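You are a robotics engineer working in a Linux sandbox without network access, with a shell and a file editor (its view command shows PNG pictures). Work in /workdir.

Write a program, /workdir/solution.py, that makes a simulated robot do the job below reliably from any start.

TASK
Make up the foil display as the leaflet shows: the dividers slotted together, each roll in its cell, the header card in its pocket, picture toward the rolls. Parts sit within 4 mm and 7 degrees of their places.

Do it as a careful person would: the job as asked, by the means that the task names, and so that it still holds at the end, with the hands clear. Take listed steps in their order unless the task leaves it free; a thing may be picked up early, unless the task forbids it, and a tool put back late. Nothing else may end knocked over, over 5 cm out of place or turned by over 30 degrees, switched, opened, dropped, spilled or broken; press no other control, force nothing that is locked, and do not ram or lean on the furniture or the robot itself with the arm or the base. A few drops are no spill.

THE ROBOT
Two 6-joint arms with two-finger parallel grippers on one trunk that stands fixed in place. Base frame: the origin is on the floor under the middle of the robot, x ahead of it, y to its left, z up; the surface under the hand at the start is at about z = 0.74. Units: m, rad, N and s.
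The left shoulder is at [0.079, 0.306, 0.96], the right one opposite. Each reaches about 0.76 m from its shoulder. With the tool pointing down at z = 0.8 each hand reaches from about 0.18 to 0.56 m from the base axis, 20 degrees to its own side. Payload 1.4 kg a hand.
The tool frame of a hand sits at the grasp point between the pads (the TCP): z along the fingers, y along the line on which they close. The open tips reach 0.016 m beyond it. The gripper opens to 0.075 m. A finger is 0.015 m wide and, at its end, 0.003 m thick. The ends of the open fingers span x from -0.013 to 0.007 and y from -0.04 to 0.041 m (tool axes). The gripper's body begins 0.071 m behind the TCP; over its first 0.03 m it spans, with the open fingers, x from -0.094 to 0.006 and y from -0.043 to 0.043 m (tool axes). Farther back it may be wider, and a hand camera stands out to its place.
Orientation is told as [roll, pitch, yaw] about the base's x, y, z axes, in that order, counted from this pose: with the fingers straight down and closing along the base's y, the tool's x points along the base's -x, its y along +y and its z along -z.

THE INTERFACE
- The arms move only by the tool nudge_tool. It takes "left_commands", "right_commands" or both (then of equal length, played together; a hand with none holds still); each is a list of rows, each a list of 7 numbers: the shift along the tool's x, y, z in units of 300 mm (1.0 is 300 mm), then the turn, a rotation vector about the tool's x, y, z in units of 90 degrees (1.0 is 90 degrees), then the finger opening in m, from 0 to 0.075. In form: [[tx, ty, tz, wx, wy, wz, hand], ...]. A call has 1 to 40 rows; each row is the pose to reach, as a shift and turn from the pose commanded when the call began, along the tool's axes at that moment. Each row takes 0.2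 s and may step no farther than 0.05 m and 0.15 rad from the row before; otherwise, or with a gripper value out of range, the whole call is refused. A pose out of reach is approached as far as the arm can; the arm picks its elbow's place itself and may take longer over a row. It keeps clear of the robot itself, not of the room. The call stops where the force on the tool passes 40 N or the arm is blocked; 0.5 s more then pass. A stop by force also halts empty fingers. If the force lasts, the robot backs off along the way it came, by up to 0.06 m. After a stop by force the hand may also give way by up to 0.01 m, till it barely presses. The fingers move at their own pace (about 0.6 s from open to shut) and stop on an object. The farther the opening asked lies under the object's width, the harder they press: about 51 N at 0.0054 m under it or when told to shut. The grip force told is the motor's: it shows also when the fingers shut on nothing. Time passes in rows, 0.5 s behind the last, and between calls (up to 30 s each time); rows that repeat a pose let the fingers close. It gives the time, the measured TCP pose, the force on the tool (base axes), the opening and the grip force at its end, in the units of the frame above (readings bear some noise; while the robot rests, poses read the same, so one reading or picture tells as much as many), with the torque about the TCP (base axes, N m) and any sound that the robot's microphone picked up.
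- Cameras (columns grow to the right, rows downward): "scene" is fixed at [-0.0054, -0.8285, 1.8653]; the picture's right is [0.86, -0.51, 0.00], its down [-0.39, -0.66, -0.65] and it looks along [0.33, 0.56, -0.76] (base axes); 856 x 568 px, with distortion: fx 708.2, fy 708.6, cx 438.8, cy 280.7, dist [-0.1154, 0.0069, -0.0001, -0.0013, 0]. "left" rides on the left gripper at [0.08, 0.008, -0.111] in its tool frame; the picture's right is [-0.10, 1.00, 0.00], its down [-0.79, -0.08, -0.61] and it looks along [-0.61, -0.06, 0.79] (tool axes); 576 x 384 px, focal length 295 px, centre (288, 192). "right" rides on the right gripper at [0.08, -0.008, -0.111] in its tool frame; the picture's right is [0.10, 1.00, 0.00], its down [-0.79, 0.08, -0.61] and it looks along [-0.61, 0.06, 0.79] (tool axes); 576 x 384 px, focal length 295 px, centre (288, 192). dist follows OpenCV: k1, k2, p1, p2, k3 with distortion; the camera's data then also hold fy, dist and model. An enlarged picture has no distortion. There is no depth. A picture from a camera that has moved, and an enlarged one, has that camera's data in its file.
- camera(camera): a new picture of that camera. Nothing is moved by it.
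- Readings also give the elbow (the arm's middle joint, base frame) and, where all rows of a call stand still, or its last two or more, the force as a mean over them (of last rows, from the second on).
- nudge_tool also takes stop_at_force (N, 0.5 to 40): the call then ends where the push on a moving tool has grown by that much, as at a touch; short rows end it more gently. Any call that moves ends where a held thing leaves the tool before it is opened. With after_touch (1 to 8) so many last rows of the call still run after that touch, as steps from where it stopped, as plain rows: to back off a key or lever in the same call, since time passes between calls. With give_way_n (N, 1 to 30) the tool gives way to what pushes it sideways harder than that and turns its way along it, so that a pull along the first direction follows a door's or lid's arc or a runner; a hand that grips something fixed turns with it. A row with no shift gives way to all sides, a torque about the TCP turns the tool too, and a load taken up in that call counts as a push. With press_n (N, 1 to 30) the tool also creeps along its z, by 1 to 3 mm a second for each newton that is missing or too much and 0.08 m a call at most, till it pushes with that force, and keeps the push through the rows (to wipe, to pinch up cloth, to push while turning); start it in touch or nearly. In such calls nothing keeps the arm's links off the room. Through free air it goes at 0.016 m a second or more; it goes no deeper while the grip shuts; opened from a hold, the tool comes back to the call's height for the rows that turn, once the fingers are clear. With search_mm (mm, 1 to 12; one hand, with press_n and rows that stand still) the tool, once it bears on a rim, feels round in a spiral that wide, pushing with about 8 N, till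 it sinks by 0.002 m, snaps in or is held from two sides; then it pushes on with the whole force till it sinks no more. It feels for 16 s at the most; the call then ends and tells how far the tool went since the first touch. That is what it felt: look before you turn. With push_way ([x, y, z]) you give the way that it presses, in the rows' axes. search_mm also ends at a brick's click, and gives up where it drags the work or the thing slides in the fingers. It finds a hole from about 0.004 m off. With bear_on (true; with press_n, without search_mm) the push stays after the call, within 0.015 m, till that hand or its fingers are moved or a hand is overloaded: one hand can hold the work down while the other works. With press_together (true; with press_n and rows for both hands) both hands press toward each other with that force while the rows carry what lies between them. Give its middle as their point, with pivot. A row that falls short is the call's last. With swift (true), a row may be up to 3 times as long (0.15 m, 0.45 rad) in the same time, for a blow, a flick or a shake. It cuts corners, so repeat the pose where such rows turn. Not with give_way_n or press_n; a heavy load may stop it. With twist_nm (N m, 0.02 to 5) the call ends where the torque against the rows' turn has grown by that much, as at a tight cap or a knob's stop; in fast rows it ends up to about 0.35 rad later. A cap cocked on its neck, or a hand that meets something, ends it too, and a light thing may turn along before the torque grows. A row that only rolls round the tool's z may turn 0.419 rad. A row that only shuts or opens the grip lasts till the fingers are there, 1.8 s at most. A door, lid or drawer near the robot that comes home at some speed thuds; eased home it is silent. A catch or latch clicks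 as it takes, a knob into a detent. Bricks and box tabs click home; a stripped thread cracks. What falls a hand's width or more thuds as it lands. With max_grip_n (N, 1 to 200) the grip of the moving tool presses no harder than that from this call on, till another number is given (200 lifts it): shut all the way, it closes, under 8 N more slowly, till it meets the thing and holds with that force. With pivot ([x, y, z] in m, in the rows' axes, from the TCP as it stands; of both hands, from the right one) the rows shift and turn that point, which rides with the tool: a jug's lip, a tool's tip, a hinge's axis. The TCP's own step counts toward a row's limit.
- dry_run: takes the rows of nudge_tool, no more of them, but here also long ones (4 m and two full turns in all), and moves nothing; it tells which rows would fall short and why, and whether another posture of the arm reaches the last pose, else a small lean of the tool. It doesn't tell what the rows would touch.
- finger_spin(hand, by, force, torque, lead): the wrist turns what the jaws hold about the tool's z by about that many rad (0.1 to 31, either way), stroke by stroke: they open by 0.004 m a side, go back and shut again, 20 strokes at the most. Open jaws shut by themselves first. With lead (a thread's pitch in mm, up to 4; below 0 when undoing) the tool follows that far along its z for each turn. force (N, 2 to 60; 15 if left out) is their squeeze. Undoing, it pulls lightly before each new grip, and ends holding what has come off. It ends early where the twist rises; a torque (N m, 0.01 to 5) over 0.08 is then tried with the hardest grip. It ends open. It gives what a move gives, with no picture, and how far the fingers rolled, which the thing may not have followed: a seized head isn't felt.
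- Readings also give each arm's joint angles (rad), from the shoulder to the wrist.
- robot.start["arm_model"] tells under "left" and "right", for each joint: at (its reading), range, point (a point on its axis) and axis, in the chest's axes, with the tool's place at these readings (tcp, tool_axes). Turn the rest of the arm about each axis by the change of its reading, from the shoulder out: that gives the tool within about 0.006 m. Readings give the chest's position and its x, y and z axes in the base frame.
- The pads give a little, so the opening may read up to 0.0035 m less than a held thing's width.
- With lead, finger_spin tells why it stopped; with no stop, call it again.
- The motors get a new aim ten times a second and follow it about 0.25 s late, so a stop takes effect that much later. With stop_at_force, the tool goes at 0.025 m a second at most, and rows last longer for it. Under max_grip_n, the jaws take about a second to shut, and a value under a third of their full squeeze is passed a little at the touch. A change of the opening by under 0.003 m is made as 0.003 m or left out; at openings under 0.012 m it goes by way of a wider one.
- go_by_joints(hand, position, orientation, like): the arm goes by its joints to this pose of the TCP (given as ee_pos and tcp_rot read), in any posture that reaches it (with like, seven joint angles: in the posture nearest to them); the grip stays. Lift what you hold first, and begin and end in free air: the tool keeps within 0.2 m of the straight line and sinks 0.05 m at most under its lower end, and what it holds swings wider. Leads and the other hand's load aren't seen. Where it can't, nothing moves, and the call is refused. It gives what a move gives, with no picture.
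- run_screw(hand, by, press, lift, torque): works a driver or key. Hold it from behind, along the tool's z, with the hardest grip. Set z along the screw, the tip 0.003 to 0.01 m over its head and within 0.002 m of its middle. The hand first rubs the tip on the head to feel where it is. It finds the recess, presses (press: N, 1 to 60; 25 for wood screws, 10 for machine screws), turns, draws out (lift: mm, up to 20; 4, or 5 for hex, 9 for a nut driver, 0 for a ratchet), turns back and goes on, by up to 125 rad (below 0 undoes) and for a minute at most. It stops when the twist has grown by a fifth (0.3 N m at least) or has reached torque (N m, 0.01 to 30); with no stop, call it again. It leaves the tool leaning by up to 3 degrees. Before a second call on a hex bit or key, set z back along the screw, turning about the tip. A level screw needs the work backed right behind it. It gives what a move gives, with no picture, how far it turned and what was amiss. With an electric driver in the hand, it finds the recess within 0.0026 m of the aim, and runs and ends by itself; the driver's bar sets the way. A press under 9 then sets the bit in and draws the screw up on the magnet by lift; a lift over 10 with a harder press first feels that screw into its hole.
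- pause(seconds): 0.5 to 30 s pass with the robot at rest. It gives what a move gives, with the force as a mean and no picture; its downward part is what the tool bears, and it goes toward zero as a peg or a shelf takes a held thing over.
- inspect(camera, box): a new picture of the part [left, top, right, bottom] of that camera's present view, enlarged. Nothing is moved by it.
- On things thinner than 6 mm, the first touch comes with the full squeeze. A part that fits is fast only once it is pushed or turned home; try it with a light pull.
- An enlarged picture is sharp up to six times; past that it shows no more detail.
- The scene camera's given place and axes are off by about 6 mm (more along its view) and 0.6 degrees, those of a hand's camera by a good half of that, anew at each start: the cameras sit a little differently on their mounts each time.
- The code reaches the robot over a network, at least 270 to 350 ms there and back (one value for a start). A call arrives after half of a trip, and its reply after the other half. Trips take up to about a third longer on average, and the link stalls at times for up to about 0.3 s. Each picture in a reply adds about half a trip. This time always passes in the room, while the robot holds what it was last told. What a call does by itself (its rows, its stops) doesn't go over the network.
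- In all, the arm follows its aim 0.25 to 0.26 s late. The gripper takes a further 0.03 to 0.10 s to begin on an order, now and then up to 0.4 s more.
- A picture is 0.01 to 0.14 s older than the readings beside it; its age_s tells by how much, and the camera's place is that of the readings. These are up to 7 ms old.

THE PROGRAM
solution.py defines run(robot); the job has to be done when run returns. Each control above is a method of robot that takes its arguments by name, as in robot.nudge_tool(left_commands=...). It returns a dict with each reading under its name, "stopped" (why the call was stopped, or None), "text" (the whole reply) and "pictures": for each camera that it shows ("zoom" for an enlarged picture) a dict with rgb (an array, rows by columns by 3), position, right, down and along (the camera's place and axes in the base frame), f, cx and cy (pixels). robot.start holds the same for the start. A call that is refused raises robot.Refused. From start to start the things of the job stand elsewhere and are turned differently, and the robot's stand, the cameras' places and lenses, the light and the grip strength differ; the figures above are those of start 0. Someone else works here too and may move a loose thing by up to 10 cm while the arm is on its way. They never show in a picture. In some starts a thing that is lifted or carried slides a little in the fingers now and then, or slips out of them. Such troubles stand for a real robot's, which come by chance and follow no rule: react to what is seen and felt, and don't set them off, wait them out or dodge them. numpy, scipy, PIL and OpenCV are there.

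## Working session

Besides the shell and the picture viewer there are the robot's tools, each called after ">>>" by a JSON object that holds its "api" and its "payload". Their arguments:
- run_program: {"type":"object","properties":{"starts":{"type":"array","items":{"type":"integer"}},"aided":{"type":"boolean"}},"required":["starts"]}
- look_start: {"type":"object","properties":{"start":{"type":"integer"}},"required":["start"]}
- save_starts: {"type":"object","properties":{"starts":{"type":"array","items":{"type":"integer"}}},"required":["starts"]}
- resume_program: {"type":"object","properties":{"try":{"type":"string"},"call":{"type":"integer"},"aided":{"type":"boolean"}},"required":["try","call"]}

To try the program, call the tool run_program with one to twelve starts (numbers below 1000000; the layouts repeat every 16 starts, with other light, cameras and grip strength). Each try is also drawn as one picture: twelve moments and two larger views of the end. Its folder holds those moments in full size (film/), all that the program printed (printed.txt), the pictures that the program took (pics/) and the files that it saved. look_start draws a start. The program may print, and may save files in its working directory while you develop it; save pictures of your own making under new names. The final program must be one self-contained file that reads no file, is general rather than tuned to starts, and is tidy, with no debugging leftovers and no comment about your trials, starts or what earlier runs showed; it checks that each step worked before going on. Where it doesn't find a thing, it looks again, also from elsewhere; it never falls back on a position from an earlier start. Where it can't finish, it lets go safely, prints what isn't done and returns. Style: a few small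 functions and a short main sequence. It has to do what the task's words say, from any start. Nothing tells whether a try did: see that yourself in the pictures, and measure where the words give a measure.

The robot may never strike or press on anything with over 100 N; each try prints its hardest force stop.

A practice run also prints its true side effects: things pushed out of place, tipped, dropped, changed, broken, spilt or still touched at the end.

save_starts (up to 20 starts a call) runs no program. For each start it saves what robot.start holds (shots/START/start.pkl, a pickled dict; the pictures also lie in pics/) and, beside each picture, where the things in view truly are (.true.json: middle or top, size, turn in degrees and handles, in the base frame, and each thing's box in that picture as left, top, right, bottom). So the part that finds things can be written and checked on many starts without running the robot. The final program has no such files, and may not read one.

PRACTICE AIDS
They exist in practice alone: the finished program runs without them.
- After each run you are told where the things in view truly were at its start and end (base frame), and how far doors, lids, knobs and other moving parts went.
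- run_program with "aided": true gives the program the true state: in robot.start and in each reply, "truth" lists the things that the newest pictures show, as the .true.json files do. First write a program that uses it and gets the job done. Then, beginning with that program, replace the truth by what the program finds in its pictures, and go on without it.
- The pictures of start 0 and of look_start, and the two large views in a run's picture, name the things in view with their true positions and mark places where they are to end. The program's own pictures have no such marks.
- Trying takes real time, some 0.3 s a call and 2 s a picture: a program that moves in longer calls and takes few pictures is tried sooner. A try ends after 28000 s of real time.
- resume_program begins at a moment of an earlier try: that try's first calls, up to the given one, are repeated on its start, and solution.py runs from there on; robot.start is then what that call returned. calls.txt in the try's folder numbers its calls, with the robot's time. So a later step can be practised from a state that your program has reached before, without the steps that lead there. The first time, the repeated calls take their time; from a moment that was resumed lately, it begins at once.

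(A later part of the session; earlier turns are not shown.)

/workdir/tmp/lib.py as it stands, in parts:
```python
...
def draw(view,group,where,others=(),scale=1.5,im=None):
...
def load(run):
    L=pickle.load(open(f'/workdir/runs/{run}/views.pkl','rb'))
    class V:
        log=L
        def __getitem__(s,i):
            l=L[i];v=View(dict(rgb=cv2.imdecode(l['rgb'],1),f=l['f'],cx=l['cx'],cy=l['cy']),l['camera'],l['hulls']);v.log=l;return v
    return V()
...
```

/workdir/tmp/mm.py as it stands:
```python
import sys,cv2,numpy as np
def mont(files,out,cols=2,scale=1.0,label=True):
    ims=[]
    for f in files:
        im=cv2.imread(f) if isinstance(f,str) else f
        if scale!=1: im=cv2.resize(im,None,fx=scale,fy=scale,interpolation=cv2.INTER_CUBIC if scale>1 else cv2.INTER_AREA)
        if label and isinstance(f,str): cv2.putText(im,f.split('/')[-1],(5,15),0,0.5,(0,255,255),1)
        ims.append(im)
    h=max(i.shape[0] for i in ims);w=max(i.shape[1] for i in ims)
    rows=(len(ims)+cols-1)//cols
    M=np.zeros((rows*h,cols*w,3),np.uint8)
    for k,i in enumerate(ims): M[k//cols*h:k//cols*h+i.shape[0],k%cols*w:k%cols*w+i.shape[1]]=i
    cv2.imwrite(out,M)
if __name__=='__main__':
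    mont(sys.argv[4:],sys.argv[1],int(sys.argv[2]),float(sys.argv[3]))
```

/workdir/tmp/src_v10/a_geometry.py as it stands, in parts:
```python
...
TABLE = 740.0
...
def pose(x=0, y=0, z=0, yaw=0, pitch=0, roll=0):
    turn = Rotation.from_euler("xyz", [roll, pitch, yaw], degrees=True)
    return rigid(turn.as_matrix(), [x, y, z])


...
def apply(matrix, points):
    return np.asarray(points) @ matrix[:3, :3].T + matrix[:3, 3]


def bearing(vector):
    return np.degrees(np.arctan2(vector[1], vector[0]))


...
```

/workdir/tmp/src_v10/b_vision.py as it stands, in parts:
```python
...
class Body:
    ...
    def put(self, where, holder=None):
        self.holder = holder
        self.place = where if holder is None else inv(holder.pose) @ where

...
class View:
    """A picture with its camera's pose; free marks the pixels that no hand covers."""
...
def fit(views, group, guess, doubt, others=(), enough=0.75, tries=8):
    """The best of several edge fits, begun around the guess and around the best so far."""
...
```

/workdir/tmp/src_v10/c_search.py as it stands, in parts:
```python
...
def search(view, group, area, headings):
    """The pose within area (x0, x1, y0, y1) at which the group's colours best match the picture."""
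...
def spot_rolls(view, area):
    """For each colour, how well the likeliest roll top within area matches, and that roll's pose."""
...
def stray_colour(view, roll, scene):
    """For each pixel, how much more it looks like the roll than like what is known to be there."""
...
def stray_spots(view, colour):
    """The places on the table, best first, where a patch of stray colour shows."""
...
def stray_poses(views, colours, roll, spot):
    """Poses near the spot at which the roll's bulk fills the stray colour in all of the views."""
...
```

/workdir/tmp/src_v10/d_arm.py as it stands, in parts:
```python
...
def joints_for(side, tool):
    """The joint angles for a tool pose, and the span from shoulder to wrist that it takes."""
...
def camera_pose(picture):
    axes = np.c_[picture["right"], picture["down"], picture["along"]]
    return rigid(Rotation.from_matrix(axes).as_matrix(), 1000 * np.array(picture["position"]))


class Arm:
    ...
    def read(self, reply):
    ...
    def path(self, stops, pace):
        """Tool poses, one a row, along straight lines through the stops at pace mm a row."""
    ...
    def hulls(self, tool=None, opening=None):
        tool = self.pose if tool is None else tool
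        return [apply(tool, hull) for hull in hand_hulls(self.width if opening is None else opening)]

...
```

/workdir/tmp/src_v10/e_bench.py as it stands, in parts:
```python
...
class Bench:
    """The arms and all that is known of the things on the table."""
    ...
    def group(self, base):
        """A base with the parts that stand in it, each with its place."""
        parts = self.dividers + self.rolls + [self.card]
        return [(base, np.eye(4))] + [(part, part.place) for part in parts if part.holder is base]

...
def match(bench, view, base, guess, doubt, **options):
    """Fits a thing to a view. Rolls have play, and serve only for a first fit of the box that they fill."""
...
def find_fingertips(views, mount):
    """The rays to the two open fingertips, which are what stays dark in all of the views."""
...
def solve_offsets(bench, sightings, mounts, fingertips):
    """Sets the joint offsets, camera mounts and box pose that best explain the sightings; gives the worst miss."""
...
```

```bash
cd /workdir; ls runs/065_start114/pics | tail -130 | tr '\n' ' '; cat tmp/lib.py; cat dev/probe.py; cat mk.sh; cat mkfinal.sh; ls dev
```

```text
764_right.json 764_right.png 767_right.json 767_right.png 772_left.json 772_left.png 775_left.json 775_left.png 781_right.json 781_right.png 784_right.json 784_right.png 787_right.json 787_right.png 790_right.json 790_right.png 795_left.json 795_left.png 798_left.json 798_left.png 801_left.json 801_left.png 806_right.json 806_right.png 809_right.json 809_right.png 814_left.json 814_left.png 817_left.json 817_left.png 821_left.json 821_left.png 832_left.json 832_left.png 835_zoom.json 835_zoom.png 838_zoom.json 838_zoom.png 843_right.json 843_right.png 846_right.json 846_right.png 849_right.json 849_right.png 852_right.json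 852_right.png 855_right.json 855_right.png 858_right.json 858_right.png 861_right.json 861_right.png 865_right.json 865_right.png 868_right.json 868_right.png 871_right.json 871_right.png 874_right.json 874_right.png 877_right.json 877_right.png 880_right.json 880_right.png 883_right.json 883_right.png 886_right.json 886_right.png 889_right.json 889_right.png 892_right.json 892_right.png 895_right.json 895_right.png 898_right.json 898_right.png 903_left.json 903_left.png 907_left.json 907_left.png 912_right.json 912_right.png 915_right.json 915_right.png 918_right.json 918_right.png 923_left.json 923_left.png 926_left.json 926_left.png 929_left.json 929_left.png 932_left.json 932_left.png 935_left.json 935_left.png 938_left.json 938_left.png 949_left.json 949_left.png 952_zoom.json 952_zoom.png 956_zoom.json 956_zoom.png 961_right.json 961_right.png 964_right.json 964_right.png 967_right.json 967_right.png 970_right.json 970_right.png 973_right.json 973_right.png 976_right.json 976_right.png 979_right.json 979_right.png 982_right.json 982_right.png 985_right.json 985_right.png 988_right.json 988_right.png 991_right.json 991_right.png 994_right.json 994_right.png 997_right.json 997_right.png import sys,glob,pickle,time
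sys.path[:0]=['/workdir/tmp']
for f in sorted(glob.glob('/workdir/src/[a-y]_*.py')): exec(compile(open(f).read(),f,'exec'))
from mm import mont
np.set_printoptions(precision=2,suppress=True,linewidth=170)
def draw(view,group,where,others=(),scale=1.5,im=None):
    if im is None:
        im=cv2.resize(np.uint8(255*(view.rgb[:,:,::-1]/255*(.6+.4*view.free[...,None]))**.8),None,fx=scale,fy=scale,interpolation=cv2.INTER_CUBIC)
    P,uv,n,dc,sure=visible_edges(view,group,where,list(others))
    if len(P):
        off,ok=match_edges(view,uv,n,dc,3)
        for p,o,k,u in zip(uv,off,ok,sure):
            cv2.circle(im,tuple(np.int32(((p+.5)*scale-.5)*16)),16,(0,255,0) if k and abs(o)<1.2 else (255,0,255) if u else (255,150,0),-1,cv2.LINE_AA,4)
    return im
def true_pose(t): return pose(t['centre'][0]*1e3,t['centre'][1]*1e3,TABLE,t['yaw']+90)
def load(run):
    L=pickle.load(open(f'/workdir/runs/{run}/views.pkl','rb'))
    class V:
        log=L
        def __getitem__(s,i):
            l=L[i];v=View(dict(rgb=cv2.imdecode(l['rgb'],1),f=l['f'],cx=l['cx'],cy=l['cy']),l['camera'],l['hulls']);v.log=l;return v
    return V()
BODY={b.name:b for b in [make_box(),make_rest(),make_card()]+[make_divider(f'divider {i+1}',i<2) for i in range(4)]+[make_roll(c) for c in COLOURS]}
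def fitargs(V,i,k=-1):
    f=V.log[i]['fits'][k];vs=[]
    for j,c in f['views']:
        v=V[j];v.camera=c;vs.append(v)
    return vs,[(BODY[n],p) for n,p in f['group']],f['guess'],f['doubt'],[(BODY[n],p) for n,p in f['others']],f['where'],f['q']
def show(V,i,k=-1,scale=1.3):
    vs,g,guess,doubt,o,w,q=fitargs(V,i,k);ims=[]
    for v in vs:
        im=draw(v,g,w,o,scale);cv2.putText(im,'%d %s %.2f'%(i,g[0][0].name,q),(4,16),0,.55,(0,255,255),1);ims.append(im)
    return ims
import numpy as np
def run(robot):
    s=robot.start
    print(s['text'][:1500])
    for n in ('left','right'):
        r=robot.camera(camera=n)
    r=robot.pause(seconds=0.5)
    print(r['text'][:1200])
    r=robot.camera(camera='scene')
    for t in r.get('truth',[]):
        if 'divider' in t['name'] or 'box' in t['name'] or 'rest' in t['name']: print(t)
#!/bin/bash
cat /workdir/src/[a-y]_*.py ${1:-/workdir/src/z_main.py} /workdir/dev/hook.py > /workdir/solution.py
python3 -m py_compile /workdir/solution.py
#!/bin/bash
cat /workdir/src/[a-z]_*.py | grep -v '^ *say(' | python3 -c "
import sys,re
s=re.sub(r'\n+(?=^(def |class |# -----))',lambda m:'\n\n\n',sys.stdin.read(),flags=re.M)
s=re.sub(r'(^# -----.*)\n+',r'\1\n\n',s,flags=re.M)
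sys.stdout.write(s.rstrip('\n')+'\n')" > ${1:-/workdir/solution.py}
python3 -m py_compile ${1:-/workdir/solution.py}
base0.py
e1.py
e2.py
e3.py
e4.py
e5.py
e6.py
e7.py
e8.py
hook.py
probe.py
vis0.py
x1.py
x10.py
x2.py
x20.py
x21.py
x22.py
x23.py
x24.py
x3.py
x30.py
x31.py
x4.py
x5.py
x5a.py
x6.py
x6a.py
x7.py
x8.py
x9.py
```

```bash
cd /workdir; cat tmp/mm.py; python3 - <<'E'
import glob,re,os
fs=sorted(glob.glob('runs/065_start114/pics/*.png'),key=lambda f:int(os.path.basename(f).split('_')[0]))
calls=open('runs/065_start114/calls.txt').read().split('\n')
for f in fs:
    n=int(os.path.basename(f).split('_')[0])
    if 560<n<760: print(os.path.basename(f),end=' ')
print()
k=0
for c in calls:
    p=c.split()
    if p and 1120<float(p[1])<1330 and p[3] in('camera','inspect'): print(c,end=' | ')
E
```

```text
import sys,cv2,numpy as np
def mont(files,out,cols=2,scale=1.0,label=True):
    ims=[]
    for f in files:
        im=cv2.imread(f) if isinstance(f,str) else f
        if scale!=1: im=cv2.resize(im,None,fx=scale,fy=scale,interpolation=cv2.INTER_CUBIC if scale>1 else cv2.INTER_AREA)
        if label and isinstance(f,str): cv2.putText(im,f.split('/')[-1],(5,15),0,0.5,(0,255,255),1)
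        ims.append(im)
    h=max(i.shape[0] for i in ims);w=max(i.shape[1] for i in ims)
    rows=(len(ims)+cols-1)//cols
    M=np.zeros((rows*h,cols*w,3),np.uint8)
    for k,i in enumerate(ims): M[k//cols*h:k//cols*h+i.shape[0],k%cols*w:k%cols*w+i.shape[1]]=i
    cv2.imwrite(out,M)
if __name__=='__main__':
    mont(sys.argv[4:],sys.argv[1],int(sys.argv[2]),float(sys.argv[3]))
561_right.png 564_right.png 567_right.png 570_right.png 573_right.png 576_right.png 580_right.png 583_right.png 586_right.png 589_right.png 593_right.png 610_right.png 622_zoom.png 623_zoom.png 625_zoom.png 626_zoom.png 628_zoom.png 629_zoom.png 632_zoom.png 633_zoom.png 635_zoom.png 636_zoom.png 638_zoom.png 639_zoom.png 641_zoom.png 642_zoom.png 645_zoom.png 646_zoom.png 650_right.png 661_zoom.png 662_zoom.png 665_zoom.png 666_zoom.png 668_zoom.png 669_zoom.png 671_zoom.png 672_zoom.png 674_zoom.png 675_zoom.png 677_zoom.png 678_zoom.png 680_zoom.png 681_zoom.png 684_zoom.png 685_zoom.png 689_right.png 704_left.png 707_zoom.png 710_zoom.png 715_right.png 718_right.png 721_right.png 724_right.png 727_right.png 730_right.png 733_right.png 736_right.png 740_right.png 743_right.png 746_right.png 749_right.png 752_right.png 755_right.png 758_right.png 
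605 1123.6 s inspect | 606 1124.3 s inspect | 608 1129.7 s inspect | 609 1130.3 s inspect | 611 1136.6 s inspect | 612 1137.2 s inspect | 614 1143.0 s inspect | 615 1143.7 s inspect | 617 1149.1 s inspect | 618 1149.8 s inspect | 620 1153.7 s inspect | 621 1154.4 s inspect | 623 1157.7 s inspect | 624 1158.4 s inspect | 627 1162.9 s inspect | 628 1163.6 s inspect | 632 1171.8 s camera | 646 1200.8 s camera | 649 1207.0 s inspect | 652 1211.5 s inspect | 657 1220.1 s camera | 660 1224.0 s camera | 663 1228.5 s camera | 666 1232.5 s camera | 669 1236.9 s camera | 672 1241.8 s camera | 675 1246.9 s camera | 678 1250.3 s camera | 681 1254.7 s camera | 684 1260.2 s camera | 687 1266.9 s camera | 690 1271.7 s camera | 693 1275.7 s camera | 696 1279.8 s camera | 699 1285.2 s camera | 702 1292.7 s camera | 705 1298.2 s camera | 708 1304.5 s camera | 713 1312.5 s camera | 716 1317.8 s camera | 721 1327.5 s camera | 
```

```bash
cd /workdir; P=runs/065_start114/pics; python3 tmp/mm.py tmp/m.png 3 0.85 $P/689_right.png $P/715_right.png $P/718_right.png $P/721_right.png $P/724_right.png $P/727_right.png $P/730_right.png $P/733_right.png $P/736_right.png $P/740_right.png $P/743_right.png $P/746_right.png
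```

```text
(no output)
```

View /workdir/tmp/m.png

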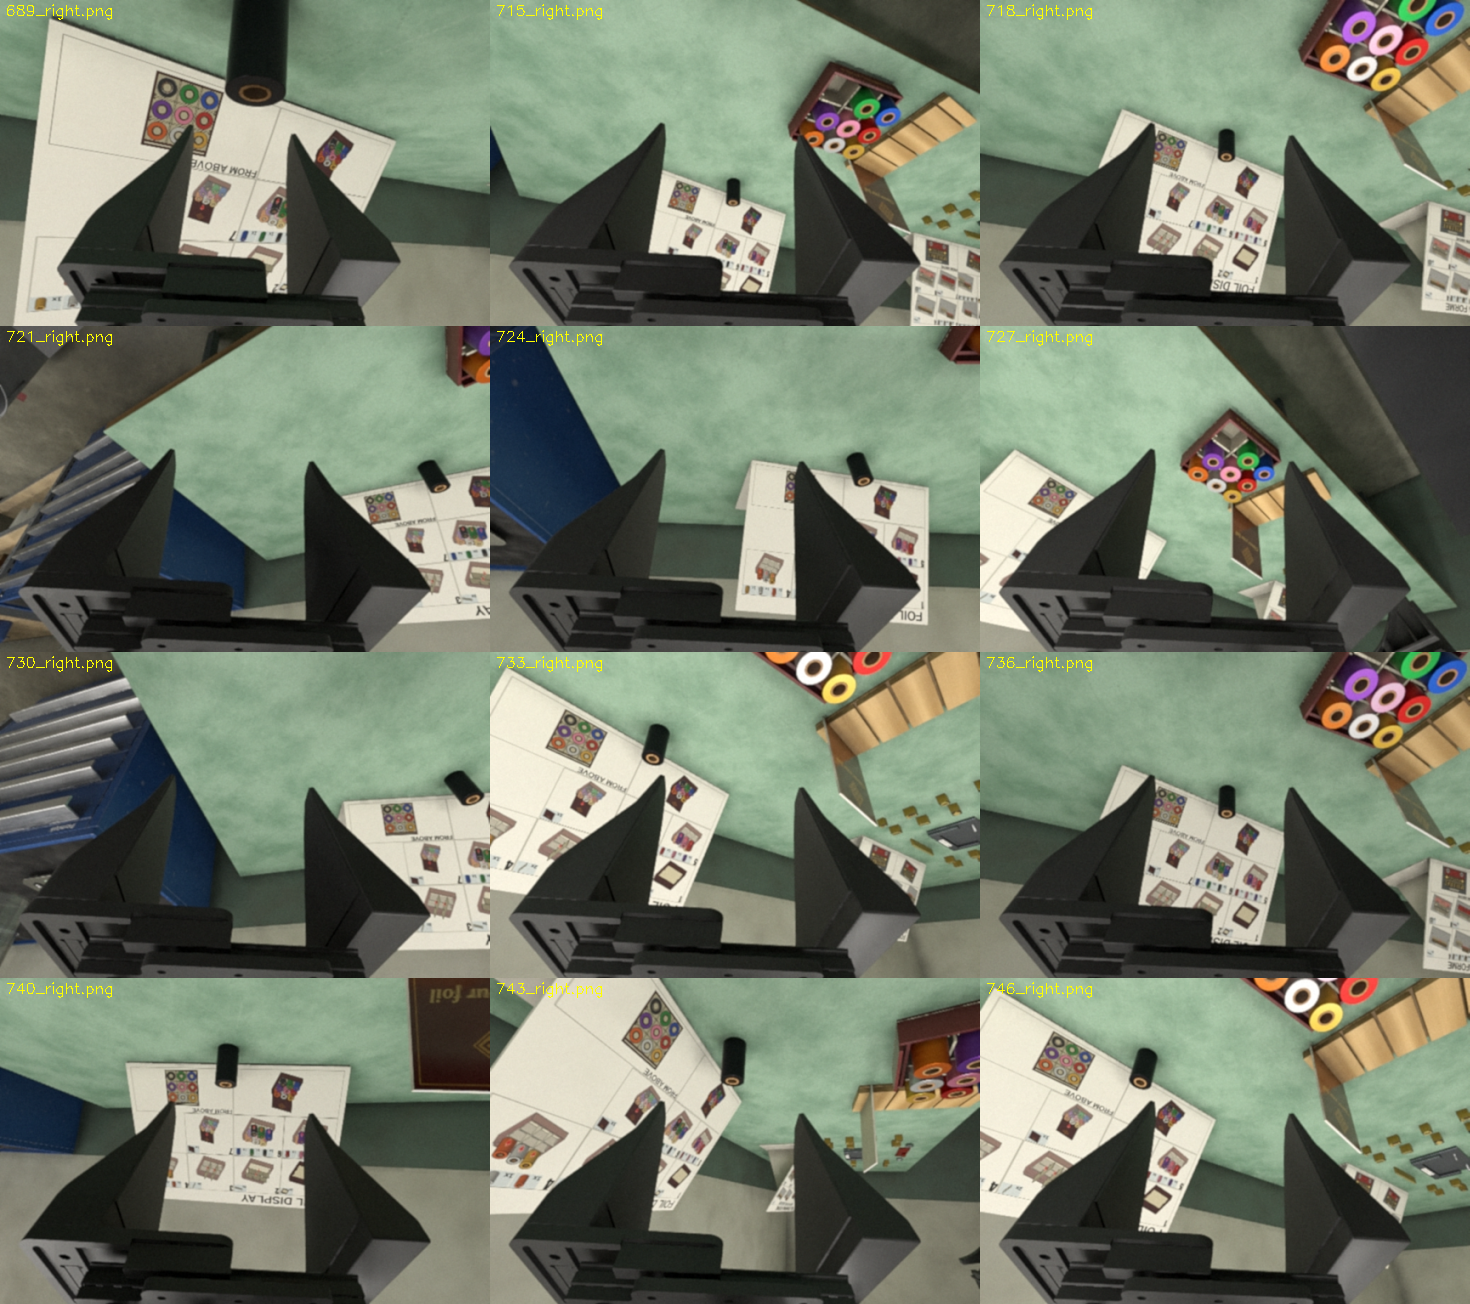

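```bash
cd /workdir; cat src/b_vision.py; cat dev/hook.py; cat runs/065_start114/pics/740_right.json; ls runs/065_start114/pics | sort -n | head -60 | tr '\n' ' '
```

```text
# ---------------------------------------------------------------- shapes

# The colour of each paint on top faces and on upright faces. The rolls come in the leaflet's order.
PAINTS = {
    "table": ((85, 115, 90), (85, 115, 90)),
    "maroon": ((115, 55, 58), (57, 33, 25)),
    "cream": ((165, 165, 140), (96, 99, 80)),
    "wood": ((135, 124, 79), (66, 60, 33)),
    "ring": ((130, 108, 66), (130, 108, 66)),
    "hole": ((35, 25, 12), (35, 25, 12)),
    "gold": ((121, 107, 37), (80, 80, 22)),
    "silver": ((163, 166, 156), (108, 110, 102)),
    "orange": ((116, 66, 22), (80, 48, 8)),
    "red": ((142, 30, 24), (75, 18, 14)),
    "pink": ((132, 91, 94), (90, 64, 65)),
    "purple": ((71, 44, 90), (42, 25, 55)),
    "blue": ((29, 67, 135), (12, 45, 80)),
    "green": ((25, 105, 40), (12, 65, 22)),
    "black": ((26, 27, 22), (10, 14, 10)),
}


def features(rgb):
    """Log colour, and a fourth channel that tells the green mat from warm things."""
    log = np.log(np.asarray(rgb, np.float32) + 8)
    return np.concatenate([log, 3 * np.clip(log[..., 1:2] - log[..., :1], 0, 0.17)], -1)


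LOOKS = features(list(PAINTS.values()))
COLOURS = list(PAINTS)[-9:]


class Body:
    """A rigid thing of painted blocks (paint, x0, x1, y0, y1, z0, z1), or of upright cylinders."""

    def __init__(self, name, blocks, is_round=False):
        self.name, self.is_round = name, is_round
        self.paint = np.array([list(PAINTS).index(block[0]) for block in blocks])
        spans = np.sort(np.reshape([block[1:] for block in blocks], (-1, 3, 2)).astype(float))
        self.low, self.high = spans[..., 0], spans[..., 1]
        self.corners = corners(*np.c_[self.low.min(0), self.high.max(0)].ravel())
        self.middle = self.corners.mean(0)
        self.points, self.tangents = self.rims() if is_round else self.block_edges()
        self.holder, self.place = None, None

    @property
    def pose(self):
        """Its pose in the base frame; place counts from the body or arm that holds it."""
        return self.place if self.holder is None else self.holder.pose @ self.place

    def put(self, where, holder=None):
        self.holder = holder
        self.place = where if holder is None else inv(holder.pose) @ where

    def block_edges(self):
        points, tangents = [], []
        for low, high in zip(self.low, self.high):
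            for axis, ends in itertools.product(range(3), itertools.product((0.0, 1.0), repeat=2)):
                count = round((high - low)[axis] / 4)
                for share in (np.arange(count) + 0.5) / max(count, 1):
                    points.append(low + np.insert(ends, axis, share) * (high - low))
                    tangents.append(np.eye(3)[axis])
        return np.array(points), np.array(tangents)

    def rims(self):
        points = []
        for (radius, _, top), bottom in zip(self.high, self.low[:, 2]):
            angles = np.linspace(0, 2 * np.pi, round(2.5 * radius), endpoint=False)
            points += [(radius * np.cos(angle), radius * np.sin(angle), z) for angle in angles for z in (bottom, top)]
        return np.array(points), np.cross([0, 0, 1], points) / norm(np.array(points)[:, :2], axis=1, keepdims=True)

    def edges(self, eye):
        """Points on its edges, with a cylinder's outline as seen from eye, and their directions."""
        if not self.is_round:
            return self.points, self.tangents
        radius, _, height = self.high[0]
        half = np.arccos(min(1, radius / norm(eye[:2])))
        outline = [(radius * np.cos(angle), radius * np.sin(angle), z)
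                   for angle in np.arctan2(eye[1], eye[0]) + np.array([-half, half])
                   for z in np.arange(2, height, 3)]
        upward = np.tile([0, 0, 1], (len(outline), 1))
        return np.vstack([self.points, outline]), np.vstack([self.tangents, upward])

    def cast(self, eye, rays):
        """For rays in its own frame: how far each goes, the paint hit and whether on a side."""
        rays = np.where(np.abs(rays) < 1e-9, 1e-9, rays)[:, None]
        first, second = (self.low - eye) / rays, (self.high - eye) / rays
        enter, leave = np.minimum(first, second), np.maximum(first, second)
        if self.is_round:
            square = (rays[..., :2] ** 2).sum(2)
            nearest = -(rays[..., :2] @ eye[:2]) / square
            inside = nearest ** 2 - (eye[:2] @ eye[:2] - self.high[:, 0] ** 2) / square
            half = np.sign(inside) * np.sqrt(np.abs(inside))
            enter[..., :2], leave[..., :2] = (nearest - half)[..., None], (nearest + half)[..., None]
        depth = enter.max(2)
        depth[(depth >= leave.min(2)) | (depth < 0)] = np.inf
        ray, block = np.arange(len(depth)), depth.argmin(1)
        return depth[ray, block], self.paint[block], enter[ray, block].argmax(1) != 2

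    def distance(self, points):
        """How far the nearest of these points (base frame) is from it."""
        local = apply(inv(self.pose), points)[:, None]
        outside = np.maximum(self.low - local, local - self.high)
        if self.is_round:
            outside[..., 0], outside[..., 1] = norm(local[..., :2], axis=2) - self.high[:, 0], -np.inf
        return (norm(np.maximum(outside, 0), axis=2) + np.minimum(outside.max(2), 0)).min()


MIDDLE, PITCH, FLOOR = -4.4, 42.6, 4.2


def make_box():
    """x runs from its front to the pocket, y to its left."""
    blocks = [("maroon", -71, -67.2, -66.5, 66.5, 0, 36), ("maroon", 58.5, 62.4, -62.7, 62.7, 0, 36),
              ("maroon", 67.3, 71.1, -62.7, 62.7, 0, 43.5), ("cream", -67.2, 58.5, -62.7, 62.7, 0, FLOOR)]
    for side in (-1, 1):
        blocks.append(("maroon", -67.2, 71, side * 62.7, side * 66.5, 0, 36))
        for x, way in itertools.product((MIDDLE - PITCH / 2, MIDDLE + PITCH / 2), (-1, 1)):
            blocks.append(("cream", x + 2 * way, x + 5 * way, side * 58.7, side * 62.7, FLOOR, 34))
    return Body("box", blocks)


def make_rest():
    """x runs from the first divider to the header card."""
    walls = [-110] + [x + way for x in range(-90, 91, 45) for way in (-2, 2)] + [110]
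    lands = [("wood", x0, x1, -50, 50, 6, 18) for x0, x1 in zip(walls[::2], walls[1::2])]
    return Body("rest", lands + [("wood", -110, 110, -50, 50, 0, 6)])


def make_divider(name, slots_up):
    solid, slotted = ((0, 20), (20, 40)) if slots_up else ((20, 40), (0, 20))
    teeth = [("cream", x0, x1, -1.5, 1.5, *slotted) for x0, x1 in ((-62, -23), (-19.6, 19.6), (23, 62))]
    return Body(name, teeth + [("cream", -62, 62, -1.5, 1.5, *solid)])


def make_card():
    """Its picture faces -y."""
    return Body("header card", [("maroon", -61.5, 61.5, -1.5, -1.2, 0, 150),
                                ("cream", -61.5, 61.5, -1.2, 1.5, 0, 150)])


def make_roll(colour):
    tubes = ((colour, 18.4, 1.2), (colour, 17.2, 0.04), ("ring", 9.5, 0.02), ("hole", 7.2, 0))
    return Body(colour + " roll", [(paint, -r, r, -r, r, inset, 64 - inset) for paint, r, inset in tubes], True)


# ---------------------------------------------------------------- seeing

class View:
    """A picture with its camera's pose; free marks the pixels that no hand covers."""

    def __init__(self, picture, camera, hulls):
        self.camera, self.focal = camera, picture["f"]
        self.centre = np.array([picture["cx"], picture["cy"]]) - 0.5
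        self.rgb = cv2.GaussianBlur(picture["rgb"].astype(np.float32), (0, 0), 0.7)
        self.features = features(self.rgb)
        self.free = np.ones(self.rgb.shape[:2], np.float32)
        for hull in hulls:
            seen = apply(inv(camera), hull)
            if seen[:, 2].min() > 10:
                cv2.fillConvexPoly(self.free, cv2.convexHull(np.int32(self.pixels(seen))), 0)

    def pixels(self, seen):
        return self.focal * seen[..., :2] / np.maximum(seen[..., 2:], 1) + self.centre

    def rays(self, pixels):
        flat = (pixels - self.centre) / self.focal
        return np.concatenate([flat, np.ones_like(flat[..., :1])], -1)


def sample(image, pixels):
    return cv2.remap(image, pixels.astype(np.float32), None, cv2.INTER_LINEAR)


def render(camera, rays, scene):
    """Depth, paint and side along rays of a camera, for a scene of (body, pose) on the table."""
    nearest = [np.full(len(rays), np.inf), np.zeros(len(rays), int), np.zeros(len(rays), int)]
    for body, where in scene:
        local = inv(where) @ camera
        hit = body.cast(local[:3, 3], rays @ local[:3, :3].T)
        closer = hit[0] < nearest[0]
        nearest = [np.where(closer, new, old) for new, old in zip(hit, nearest)]
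    return nearest


def edge_weights(contrast, by_hue):
    """The mix of the features that should rise across edges of that contrast."""
    on_mat = np.abs(contrast[:, 3:]) > 0.4
    grey = contrast[:, :3].mean(1, keepdims=True)
    hue = contrast[:, :3] - grey
    is_vivid = norm(hue, axis=1, keepdims=True) > 0.25
    colour = hue + 0.4 * grey * ~(is_vivid & (by_hue | on_mat))
    colour *= (is_vivid | ~on_mat) / norm(colour, axis=1, keepdims=True)
    return np.c_[colour, np.sign(contrast[:, 3:]) * on_mat]


def visible_edges(view, group, where, others):
    """The edge points of a group of bodies that the view should show.

    Gives the points, their pixels, their normals, the weights by which to find them, and
    which of them part two paints and so are sure to show in any light.
    """
    local = inv(view.camera) @ where
    points, tangents = [], []
    for body, place in group:
        own_points, own_tangents = body.edges(inv(local @ place)[:3, 3])
        points.append(apply(place, own_points))
        tangents.append(own_tangents @ place[:3, :3].T)
    points, tangents = np.vstack(points), np.vstack(tangents)
    scene = [(body, where @ place) for body, place in group] + others
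    seen = apply(local, points)
    pixels = view.pixels(seen)
    along = view.pixels(apply(local, points + tangents)) - pixels
    keep = sample(view.free, pixels[None])[0] > 0.99
    keep &= norm(along, axis=1) * seen[:, 2] > 0.25 * view.focal
    keep[keep] = render(view.camera, seen[keep], scene)[0] > 0.998
    points, pixels, along = points[keep], pixels[keep], along[keep]
    normals = along[:, ::-1] * [1, -1] / norm(along, axis=1, keepdims=True)
    before, after = (tuple(render(view.camera, view.rays(pixels + way * normals), scene)[1:]) for way in (-1.2, 1.2))
    contrast = LOOKS[after] - LOOKS[before]
    keep = norm(contrast, axis=1) > 0.22
    mirrors = [(paint == list(PAINTS).index("silver")) & (side == 1) for paint, side in (before, after)]
    sure = (before[0] != after[0]) & ~mirrors[0] & ~mirrors[1]
    return points[keep], pixels[keep], normals[keep], edge_weights(contrast[keep], group[0][0].is_round), sure[keep]


def match_edges(view, pixels, normals, weights, reach):
    """How far along its normal each edge is found, and whether it is found at all."""
    steps = np.arange(-reach - 2, reach + 2.1, 0.5)
    line = pixels[:, None] + steps[:, None] * normals[:, None]
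    profile = (sample(view.features, line) * weights[:, None]).sum(2)
    profile[sample(view.free, line) < 0.99] = np.nan
    rise = profile[:, 4:] - profile[:, :-4]
    peaks = np.where((rise[:, 1:-1] >= rise[:, :-2]) & (rise[:, 1:-1] > rise[:, 2:]), rise[:, 1:-1], 0)
    best = (np.minimum(peaks, 0.35) * np.exp(-0.8 * (steps[3:-3] / reach) ** 2)).argmax(1)
    offsets, near = steps[3:-3][best], np.arange(-2.5, 2.6, 0.5)
    for _ in range(2):
        rgb = sample(view.rgb, pixels[:, None] + (offsets[:, None] + near)[..., None] * normals[:, None])
        jump = rgb[:, -2] - rgb[:, 1]
        slope = np.maximum((np.diff(rgb, axis=1) * jump[:, None]).sum(2), 0) ** 2 + 1e-9
        offsets = offsets + (slope * (near[1:] - 0.25)).sum(1) / slope.sum(1)
    return offsets, peaks[np.arange(len(best)), best] > 0.06


def fit_edges(views, group, start, guess, doubt, others, reaches):
    """Moves a group from start till its edges lie on the pictures'; gives the pose and the share that do.

    doubt is how far the pose may be from guess, along and about each of its axes.
    """
    where, prior, share = start, np.diag(1.0 / np.square(doubt)), 0
    for reach in reaches:
        found, counts, expected = [], [], 0
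        for view in views:
            points, pixels, normals, weights, sure = visible_edges(view, group, where, others)
            if len(points):
                offsets, ok = match_edges(view, pixels, normals, weights, reach)
                found.append((view, points[ok], pixels[ok] + (offsets[:, None] * normals)[ok], normals[ok]))
                worth = np.where(sure, 1, 0.15)
                counts.append(worth[ok])
                expected += worth.sum()
        if expected < 15:
            return where, 0
        for scale in np.maximum(0.6, reach * 0.5 * 0.7 ** np.arange(6)):
            slopes, misses, leeway = [], [], []
            for view, points, targets, normals in found:
                local = inv(view.camera) @ where
                seen = apply(local, points)
                slope = np.c_[normals, -(normals * seen[:, :2]).sum(1) / seen[:, 2]]
                slope = slope * view.focal / seen[:, 2:] @ local[:3, :3]
                slopes.append(np.c_[slope, np.radians(np.cross(points, slope))])
                misses.append(((targets - view.pixels(seen)) * normals).sum(1))
                leeway.append(np.maximum(1.2, 0.7 * view.focal / seen[:, 2]))
            slopes, misses = np.vstack(slopes), np.concatenate(misses)
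            weighted = slopes.T * 0.2 / (max(1, scale) * (1 + (misses / scale) ** 2)) ** 2
            pull = weighted @ misses + prior @ step_between(where, guess)
            where = where @ from_step(np.linalg.solve(weighted @ slopes + prior, pull))
        share = (np.abs(misses) < np.concatenate(leeway)) @ np.concatenate(counts) / expected
    return where, share


def fit(views, group, guess, doubt, others=(), enough=0.75, tries=8):
    """The best of several edge fits, begun around the guess and around the best so far."""
    random, best, best_share = np.random.default_rng(0), guess, 0
    for attempt in range(tries):
        start = (best if attempt % 2 else guess) @ from_step(random.normal(0, doubt) * 0.5 * (attempt > 0))
        where, share = fit_edges(views, group, start, guess, doubt, list(others), (20, 12, 7, 4, 3))
        if share > best_share:
            best, best_share = where, share
        if best_share > enough:
            break
    return best, best_share


# ---- development hooks
import pickle, time, traceback
np.set_printoptions(precision=1,suppress=True,linewidth=200)
_LOG=[];_TXT=open('log.txt','w');_STATE={'call':0,'truth':{}}
def say(*a):
    print('[%d]'%_STATE['call'],*a,file=_TXT,flush=True)
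class _Robot:
    def __init__(s,r): s.r=r;s.start=r.start;s.Refused=r.Refused
    def __getattr__(s,n):
        f=getattr(s.r,n)
        def g(**k):
            _snap();o=f(**k);_STATE['call']+=1
            if o.get('truth'): _STATE['truth']=o['truth']
            if n in('camera','inspect') and 'arms' in _STATE:
                p=list(o['pictures'].values())[0];a=_STATE['arms'][k['camera']]
                d=step_between(a.reading@a._m0,camera_pose(p))
                if norm(d)>2.5: say('  drift',d)
            if 'clock' in o: _STATE['reply']=o
            odd=[l for l in o['text'].split('\n') if n=='nudge_tool' and not l.startswith(('clock','left_','right_','chest','left joints','right joints','stops so far'))]
            if odd or o.get('stopped'): say('TEXT',o.get('stopped'),odd)
            return o
        return g
_View_init=View.__init__
def _vi(s,picture,camera,hulls):
    _View_init(s,picture,camera,hulls);s.id=len(_LOG)
    _LOG.append(dict(rgb=cv2.imencode('.jpg',picture['rgb'],[cv2.IMWRITE_JPEG_QUALITY,97,cv2.IMWRITE_JPEG_SAMPLING_FACTOR,cv2.IMWRITE_JPEG_SAMPLING_FACTOR_444])[1],f=picture['f'],cx=picture['cx'],cy=picture['cy'],camera=camera,hulls=hulls,truth=_STATE['truth'],call=_STATE['call'],fits=[]))
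View.__init__=_vi
_fit=fit
def fit(views,group,guess,doubt,others=(),**k):
    t=time.time();w,q=_fit(views,group,guess,doubt,others,**k)
    say('fit',group[0][0].name,[v.id for v in views],'q %.2f'%q,'moved',step_between(guess,w),'%.1fs'%(time.time()-t))
    _LOG[views[0].id]['fits'].append(dict(views=[(v.id,v.camera) for v in views],group=[(b.name,p) for b,p in group],guess=guess,doubt=doubt,others=[(b.name,p) for b,p in others],where=w,q=q))
    return w,q
_search=search
def search(*a):
    w,s=_search(*a);say('search',a[1][0][0].name,a[0].id,'%.2f'%s,w[:2,3],'%.0f'%bearing(w[:,0]));return w,s
_solve=solve_offsets
def solve_offsets(bench,sightings,mounts,tips):
    t=time.time();m=_solve(bench,sightings,mounts,tips)
    if len(tips)==2:
        say('calib miss %.1f n %d %.1fs'%(m,len(sightings),time.time()-t),'box',bench.box.pose[:2,3],'%.1f'%bearing(bench.box.pose[:,0]))
        for a in mounts: say('   ',a.name,a.offsets,'mount',(a.mount-mounts[a])[:3,3],step_between(mounts[a],a.mount)[3:])
        pickle.dump(([(a.name,q,s) for a,q,s in sightings],{a.name:m for a,m in mounts.items()},{a.name:t for a,t in tips.items()}),open('calib.pkl','wb'))
    return m
_run=run
def run(robot):
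    try: _run(_Robot(robot))
    except Exception: say(traceback.format_exc());print(traceback.format_exc()[-700:])
    finally: _snap();pickle.dump(_SNAPS,open('states.pkl','wb'));pickle.dump(_LOG,open('views.pkl','wb'));_TXT.close()
_follow=Arm.follow
def _fo(s,goals,**k):
    j0=s.joints.copy();o=_follow(s,goals,**k);m=step_between(goals[-1],s.pose)
    if norm(m[:3])>12 or norm(m[3:])>3.5 or _STATE.get('verbose'):
        j,sp=s.angles_for(goals[-1])
        say('  mv',s.name[0],len(goals),'to',goals[-1][:3,3],'miss',s.pose[:3,3]-goals[-1][:3,3],'dj',s.joints-j,'span %.0f'%sp,'F',np.array(_STATE['reply'][s.name+'_ft_force']),'w %.1f'%s.width,*(['j',j] if norm(m[:3])>8 else []))
    return o
Arm.follow=_fo
_Arm_init=Arm.__init__
def _ai(s,robot,name):
    _Arm_init(s,robot,name);s._m0=s.mount.copy();_STATE.setdefault('arms',{})[name]=s
Arm.__init__=_ai
# state snapshots for resuming
_SNAPS={}
def _snap():
    b=_STATE.get('bench');J=_STATE.get('jobs')
    if b is None or J is None: return
    T=[b.box,b.rest,b.card]+b.dividers+b.rolls
    _SNAPS[_STATE['call']]=dict(arms={a.name:(a.offsets.copy(),a.mount.copy(),a.slack,a.opening,a.command) for a in(b.left,b.right)},
        things={t.name:(t.holder and t.holder.name,t.place) for t in T},jobs=[(j.grip,j.is_done) for j in J],homes={k.name:v for k,v in b.homes.items()})
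def restore(robot,run,call):
    st=dict(robot.start);st['pictures']={n:robot.r.camera(camera=n)['pictures'][n] for n in('left','right')};robot.start=st
    b=Bench(robot);J=list_jobs(b);s=pickle.load(open(f'/workdir/runs/{run}/states.pkl','rb'))[call];_STATE['call']=call+2
    T={t.name:t for t in [b.box,b.rest,b.card,b.left,b.right]+b.dividers+b.rolls}
    for a in(b.left,b.right): o,a.mount,a.slack,a.opening,a.command=s['arms'][a.name];a.set_offsets(o)
    for n,(h,p) in s['things'].items(): T[n].holder,T[n].place=T.get(h),p
    for j,(g,d) in zip(J,s['jobs']): j.grip,j.is_done=g,d
    b.homes={T[k]:v for k,v in s.get('homes',{}).items()}
    return b,J
_list_jobs=list_jobs
def list_jobs(b):
    _STATE['bench']=b;_STATE['jobs']=_list_jobs(b);return _STATE['jobs']
def truth(*names):
    return [(t['name'][:9],np.round(np.array(t['centre'])*1e3),t['yaw'],t['tilt']) for t in _STATE['truth'] if any(n in t['name'] for n in names)]
def restore_old(robot,run,done):
    st=dict(robot.start);st['pictures']={n:robot.r.camera(camera=n)['pictures'][n] for n in('left','right')};robot.start=st
    b=Bench(robot);J=list_jobs(b);S,M,F=pickle.load(open(f'/workdir/runs/{run}/calib.pkl','rb'));A={'left':b.left,'right':b.right}
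    S=[(A[n],q,s) for n,q,s in S];b.box.put(levelled(tool_at(S[0][0].side,S[0][1])@M[S[0][0].name]@S[0][2]))
    solve_offsets(b,S,{A[n]:m for n,m in M.items()},{A[n]:m for n,m in F.items()})
    for j in J[:done]: j.is_done=True;j.part.holder,j.part.place=b.box,j.seat
    return b,J
_hind=Arm.hindrance
def _hi(s,stops):
    r=_hind(s,stops)
    if r: say('HIND',s.name,len(stops),s.aim[:3,3],stops[-1][:3,3],r[:150])
    return r
Arm.hindrance=_hi
_post=Watcher.plan_post;_room=Watcher.room_at
def _ra(s,post,work):
    r=_room(s,post,work);_STATE.setdefault('rooms',[]).append(int(r));return r
Watcher.room_at=_ra
def _pp(s,box,target,yaw):
    _STATE['rooms']=[];p=_post(s,box,target,yaw);j=s.job
    say('post',j.part.name[:9],p[:3,3],'dist %.0f turn %.0f'%(norm((p@s.arm.mount)[:3,3]-target),bearing(p[:,2])-yaw),_STATE['rooms']);return p
Watcher.plan_post=_pp
{"position": [0.3319, 0.0702, 0.9627], "right": [0.2536, 0.9635, -0.0862], "down": [0.1851, 0.0391, 0.9819], "along": [0.9495, -0.265, -0.1684], "f": 294.9, "cx": 288.0, "cy": 192.0, "age_s": 0.021}000_left.json 000_left.png 000_right.json 000_right.png 000_scene.json 000_scene.png 006_right.json 006_right.png 009_zoom.json 009_zoom.png 013_zoom.json 013_zoom.png 017_zoom.json 017_zoom.png 020_zoom.json 020_zoom.png 024_zoom.json 024_zoom.png 028_zoom.json 028_zoom.png 031_zoom.json 031_zoom.png 037_left.json 037_left.png 041_zoom.json 041_zoom.png 045_zoom.json 045_zoom.png 048_zoom.json 048_zoom.png 052_zoom.json 052_zoom.png 055_zoom.json 055_zoom.png 059_zoom.json 059_zoom.png 063_zoom.json 063_zoom.png 067_left.json 067_left.png 073_right.json 073_right.png 076_right.json 076_right.png 080_right.json 080_right.png 083_right.json 083_right.png 087_right.json 087_right.png 091_right.json 091_right.png 094_right.json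 094_right.png 102_left.json 102_left.png 116_zoom.json 116_zoom.png 121_left.json 121_left.png 
```

>>> {"api": "save_starts", "payload": {"starts": [114]}}

```text
shots/114: start.pkl, pics/000_scene.true.json, pics/000_right.true.json, pics/000_left.true.json
```

```bash
cd /workdir; cat > tmp/off.py <<'E'
exec(open('/workdir/tmp/lib.py').read())
import json,os
def say(*a): print(*a)
def truth(*a): return ''
class Fake:
    Refused=Exception
    def __init__(s,n): s.start=pickle.load(open(f'/workdir/shots/{n}/start.pkl','rb'))
class Off:
    def __init__(s,run,n):
        s.dir=f'/workdir/runs/{run}/pics';s.b=b=Bench(Fake(n));s.m0={a:a.mount.copy() for a in (b.left,b.right)}
        s.files=sorted(glob.glob(s.dir+'/*.png'),key=lambda f:int(os.path.basename(f).split('_')[0]))
    def view(s,name,arm):
        p=json.load(open(f'{s.dir}/{name}.json'));p['rgb']=cv2.imread(f'{s.dir}/{name}.png')[:,:,::-1]
        arm.reading=camera_pose(p)@inv(s.m0[arm]);arm.joints=joints_for(arm.side,arm.reading)[0];arm.slack=0;arm.width=75
        return View(p,arm.pose@arm.mount,arm.hulls())
    def calib(s,arm):
        b=s.b;names=[os.path.basename(f)[:-4] for f in s.files[3:19]]
        names=names[:8] if arm is b.right else names[8:]
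        v=s.view(names[0],arm)
        g,sc=search(v,b.group(b.box),(270,700,-200,200),range(-64,65,8))
        w,sh=max((match(b,v,b.box,st,(12,12,15,4,4,5),enough=.8) for st in (g,g@pose(yaw=-90*np.sign(bearing(g[:,0]))))),key=lambda r:r[1]);b.box.put(w)
        S=[];M={arm:s.m0[arm]};V=[]
        for n in names[1:]:
            V.append(s.view(n,arm));w,sh=fit(V[-1:],b.group(b.box),b.box.pose,(12,12,12,3,3,3),enough=.8,tries=16)
            if sh>.65: S.append((arm,arm.angles,inv(V[-1].camera)@w));solve_offsets(b,S,M,{})
        print('calib',len(S),solve_offsets(b,S,M,{arm:find_fingertips(V,M[arm])}),b.box.pose[:3,3],arm.offsets)
E
cat > tmp/o114.py <<'E'
exec(open('/workdir/tmp/off.py').read())
o=Off('065_start114',114);b=o.b;o.calib(b.right);b.box.put(None)
roll=b.rolls[8]
for n in (715,718,721,724,727,730,733,736):
    v=o.view(f'{n}_right',b.right);s,w=spot_rolls(v,(230,800,-520,160))[8];s2,w2=spot_rolls(v,(660,740,-100,-20))[8]
    print(n,'%.2f'%s,w[:2,3],'%.2f'%s2,w2[:2,3],v.camera[:3,3],[np.round(x) for x in stray_spots(v,stray_colour(v,roll,[]))])
v=o.view('736_right',b.right);spot=next(stray_spots(v,stray_colour(v,roll,[])))
views=[o.view(f'{n}_right',b.right) for n in (740,743)]
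cols=[stray_colour(v,roll,[]) for v in views];ims=[]
for g in stray_poses(views,cols,roll,spot)+[pose(698,-62,TABLE)]:
    w,sh=fit(views,[(roll,pose(*-roll.middle))],g@pose(*roll.middle),(5,5,5,8,8,8),[],tries=4)
    print(apply(g,roll.middle),g[:3,2],'->',w[:3,3],w[:3,2],'%.2f'%sh)
for v,c in zip(views,cols):
    ims+=[draw(v,[(roll,pose(*-roll.middle))],w,scale=1.3),cv2.resize(cv2.cvtColor(np.uint8(127*(c+1)),cv2.COLOR_GRAY2BGR),None,fx=1.3,fy=1.3)]
mont(ims,'/workdir/tmp/m.png',2)
E
python3 tmp/o114.py
```

```text
calib 7 2.2466547183043986 [488.56 -19.39 740.  ] [ 0.    0.12  1.15 -3.23 -0.81 -0.78]
715 0.02 [332.  -6.] -0.00 [660. -44.] [ 221.91 -253.37 1133.07] [array([512., 215., 765.]), array([ 268., -116.,  765.])]
718 -0.00 [ 230. -520.] -0.00 [660. -42.] [ 339.95 -211.03 1121.16] [array([691., -60., 765.]), array([509., 204., 765.])]
721 -0.00 [ 230. -312.] -0.00 [ 660. -100.] [ 161.78 -208.58 1120.81] [array([688., -64., 765.]), array([416., -41., 765.])]
724 -0.00 [ 230. -520.] -0.00 [660. -48.] [ 332.7  -315.19 1119.49] [array([695., -59., 765.]), array([461., -41., 765.])]
727 -0.00 [ 230. -520.] -0.00 [ 660. -100.] [ 186.   -201.89 1133.57] [array([605., 321., 765.]), array([553., 256., 765.])]
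730 -0.00 [ 230. -520.] -0.00 [660. -66.] [ 276.74 -385.06 1135.6 ] [array([686., -65., 765.])]
733 -0.00 [ 230. -520.] -0.00 [ 660. -100.] [ 362.79 -124.68 1087.04] [array([697., -61., 765.]), array([519., 208., 765.])]
736 -0.00 [ 230. -520.] -0.00 [660. -42.] [ 341.51 -212.71 1116.4 ] [array([701., -58., 765.]), array([511., 205., 765.])]
[691.7  -62.68 772.93] [-0.12 -0.07 -0.99] -> [692.86 -62.65 776.13] [-0.02 -0.01 -1.  ] 0.43
[692.07 -61.78 771.21] [-0.07 -0.12 -0.99] -> [692.62 -62.84 773.26] [-0.01 -0.03 -1.  ] 0.45
[692.57 -61.57 773.56] [-0.1  -0.07 -0.99] -> [693.   -62.06 776.15] [-0.02 -0.03 -1.  ] 0.42
[692.51 -60.51 773.95] [-0.14 -0.06 -0.99] -> [693.09 -61.91 776.16] [-0.02 -0.03 -1.  ] 0.44
[698. -62. 772.] [0. 0. 1.] -> [692.67 -62.81 773.24] [0.   0.02 1.  ] 0.44
```

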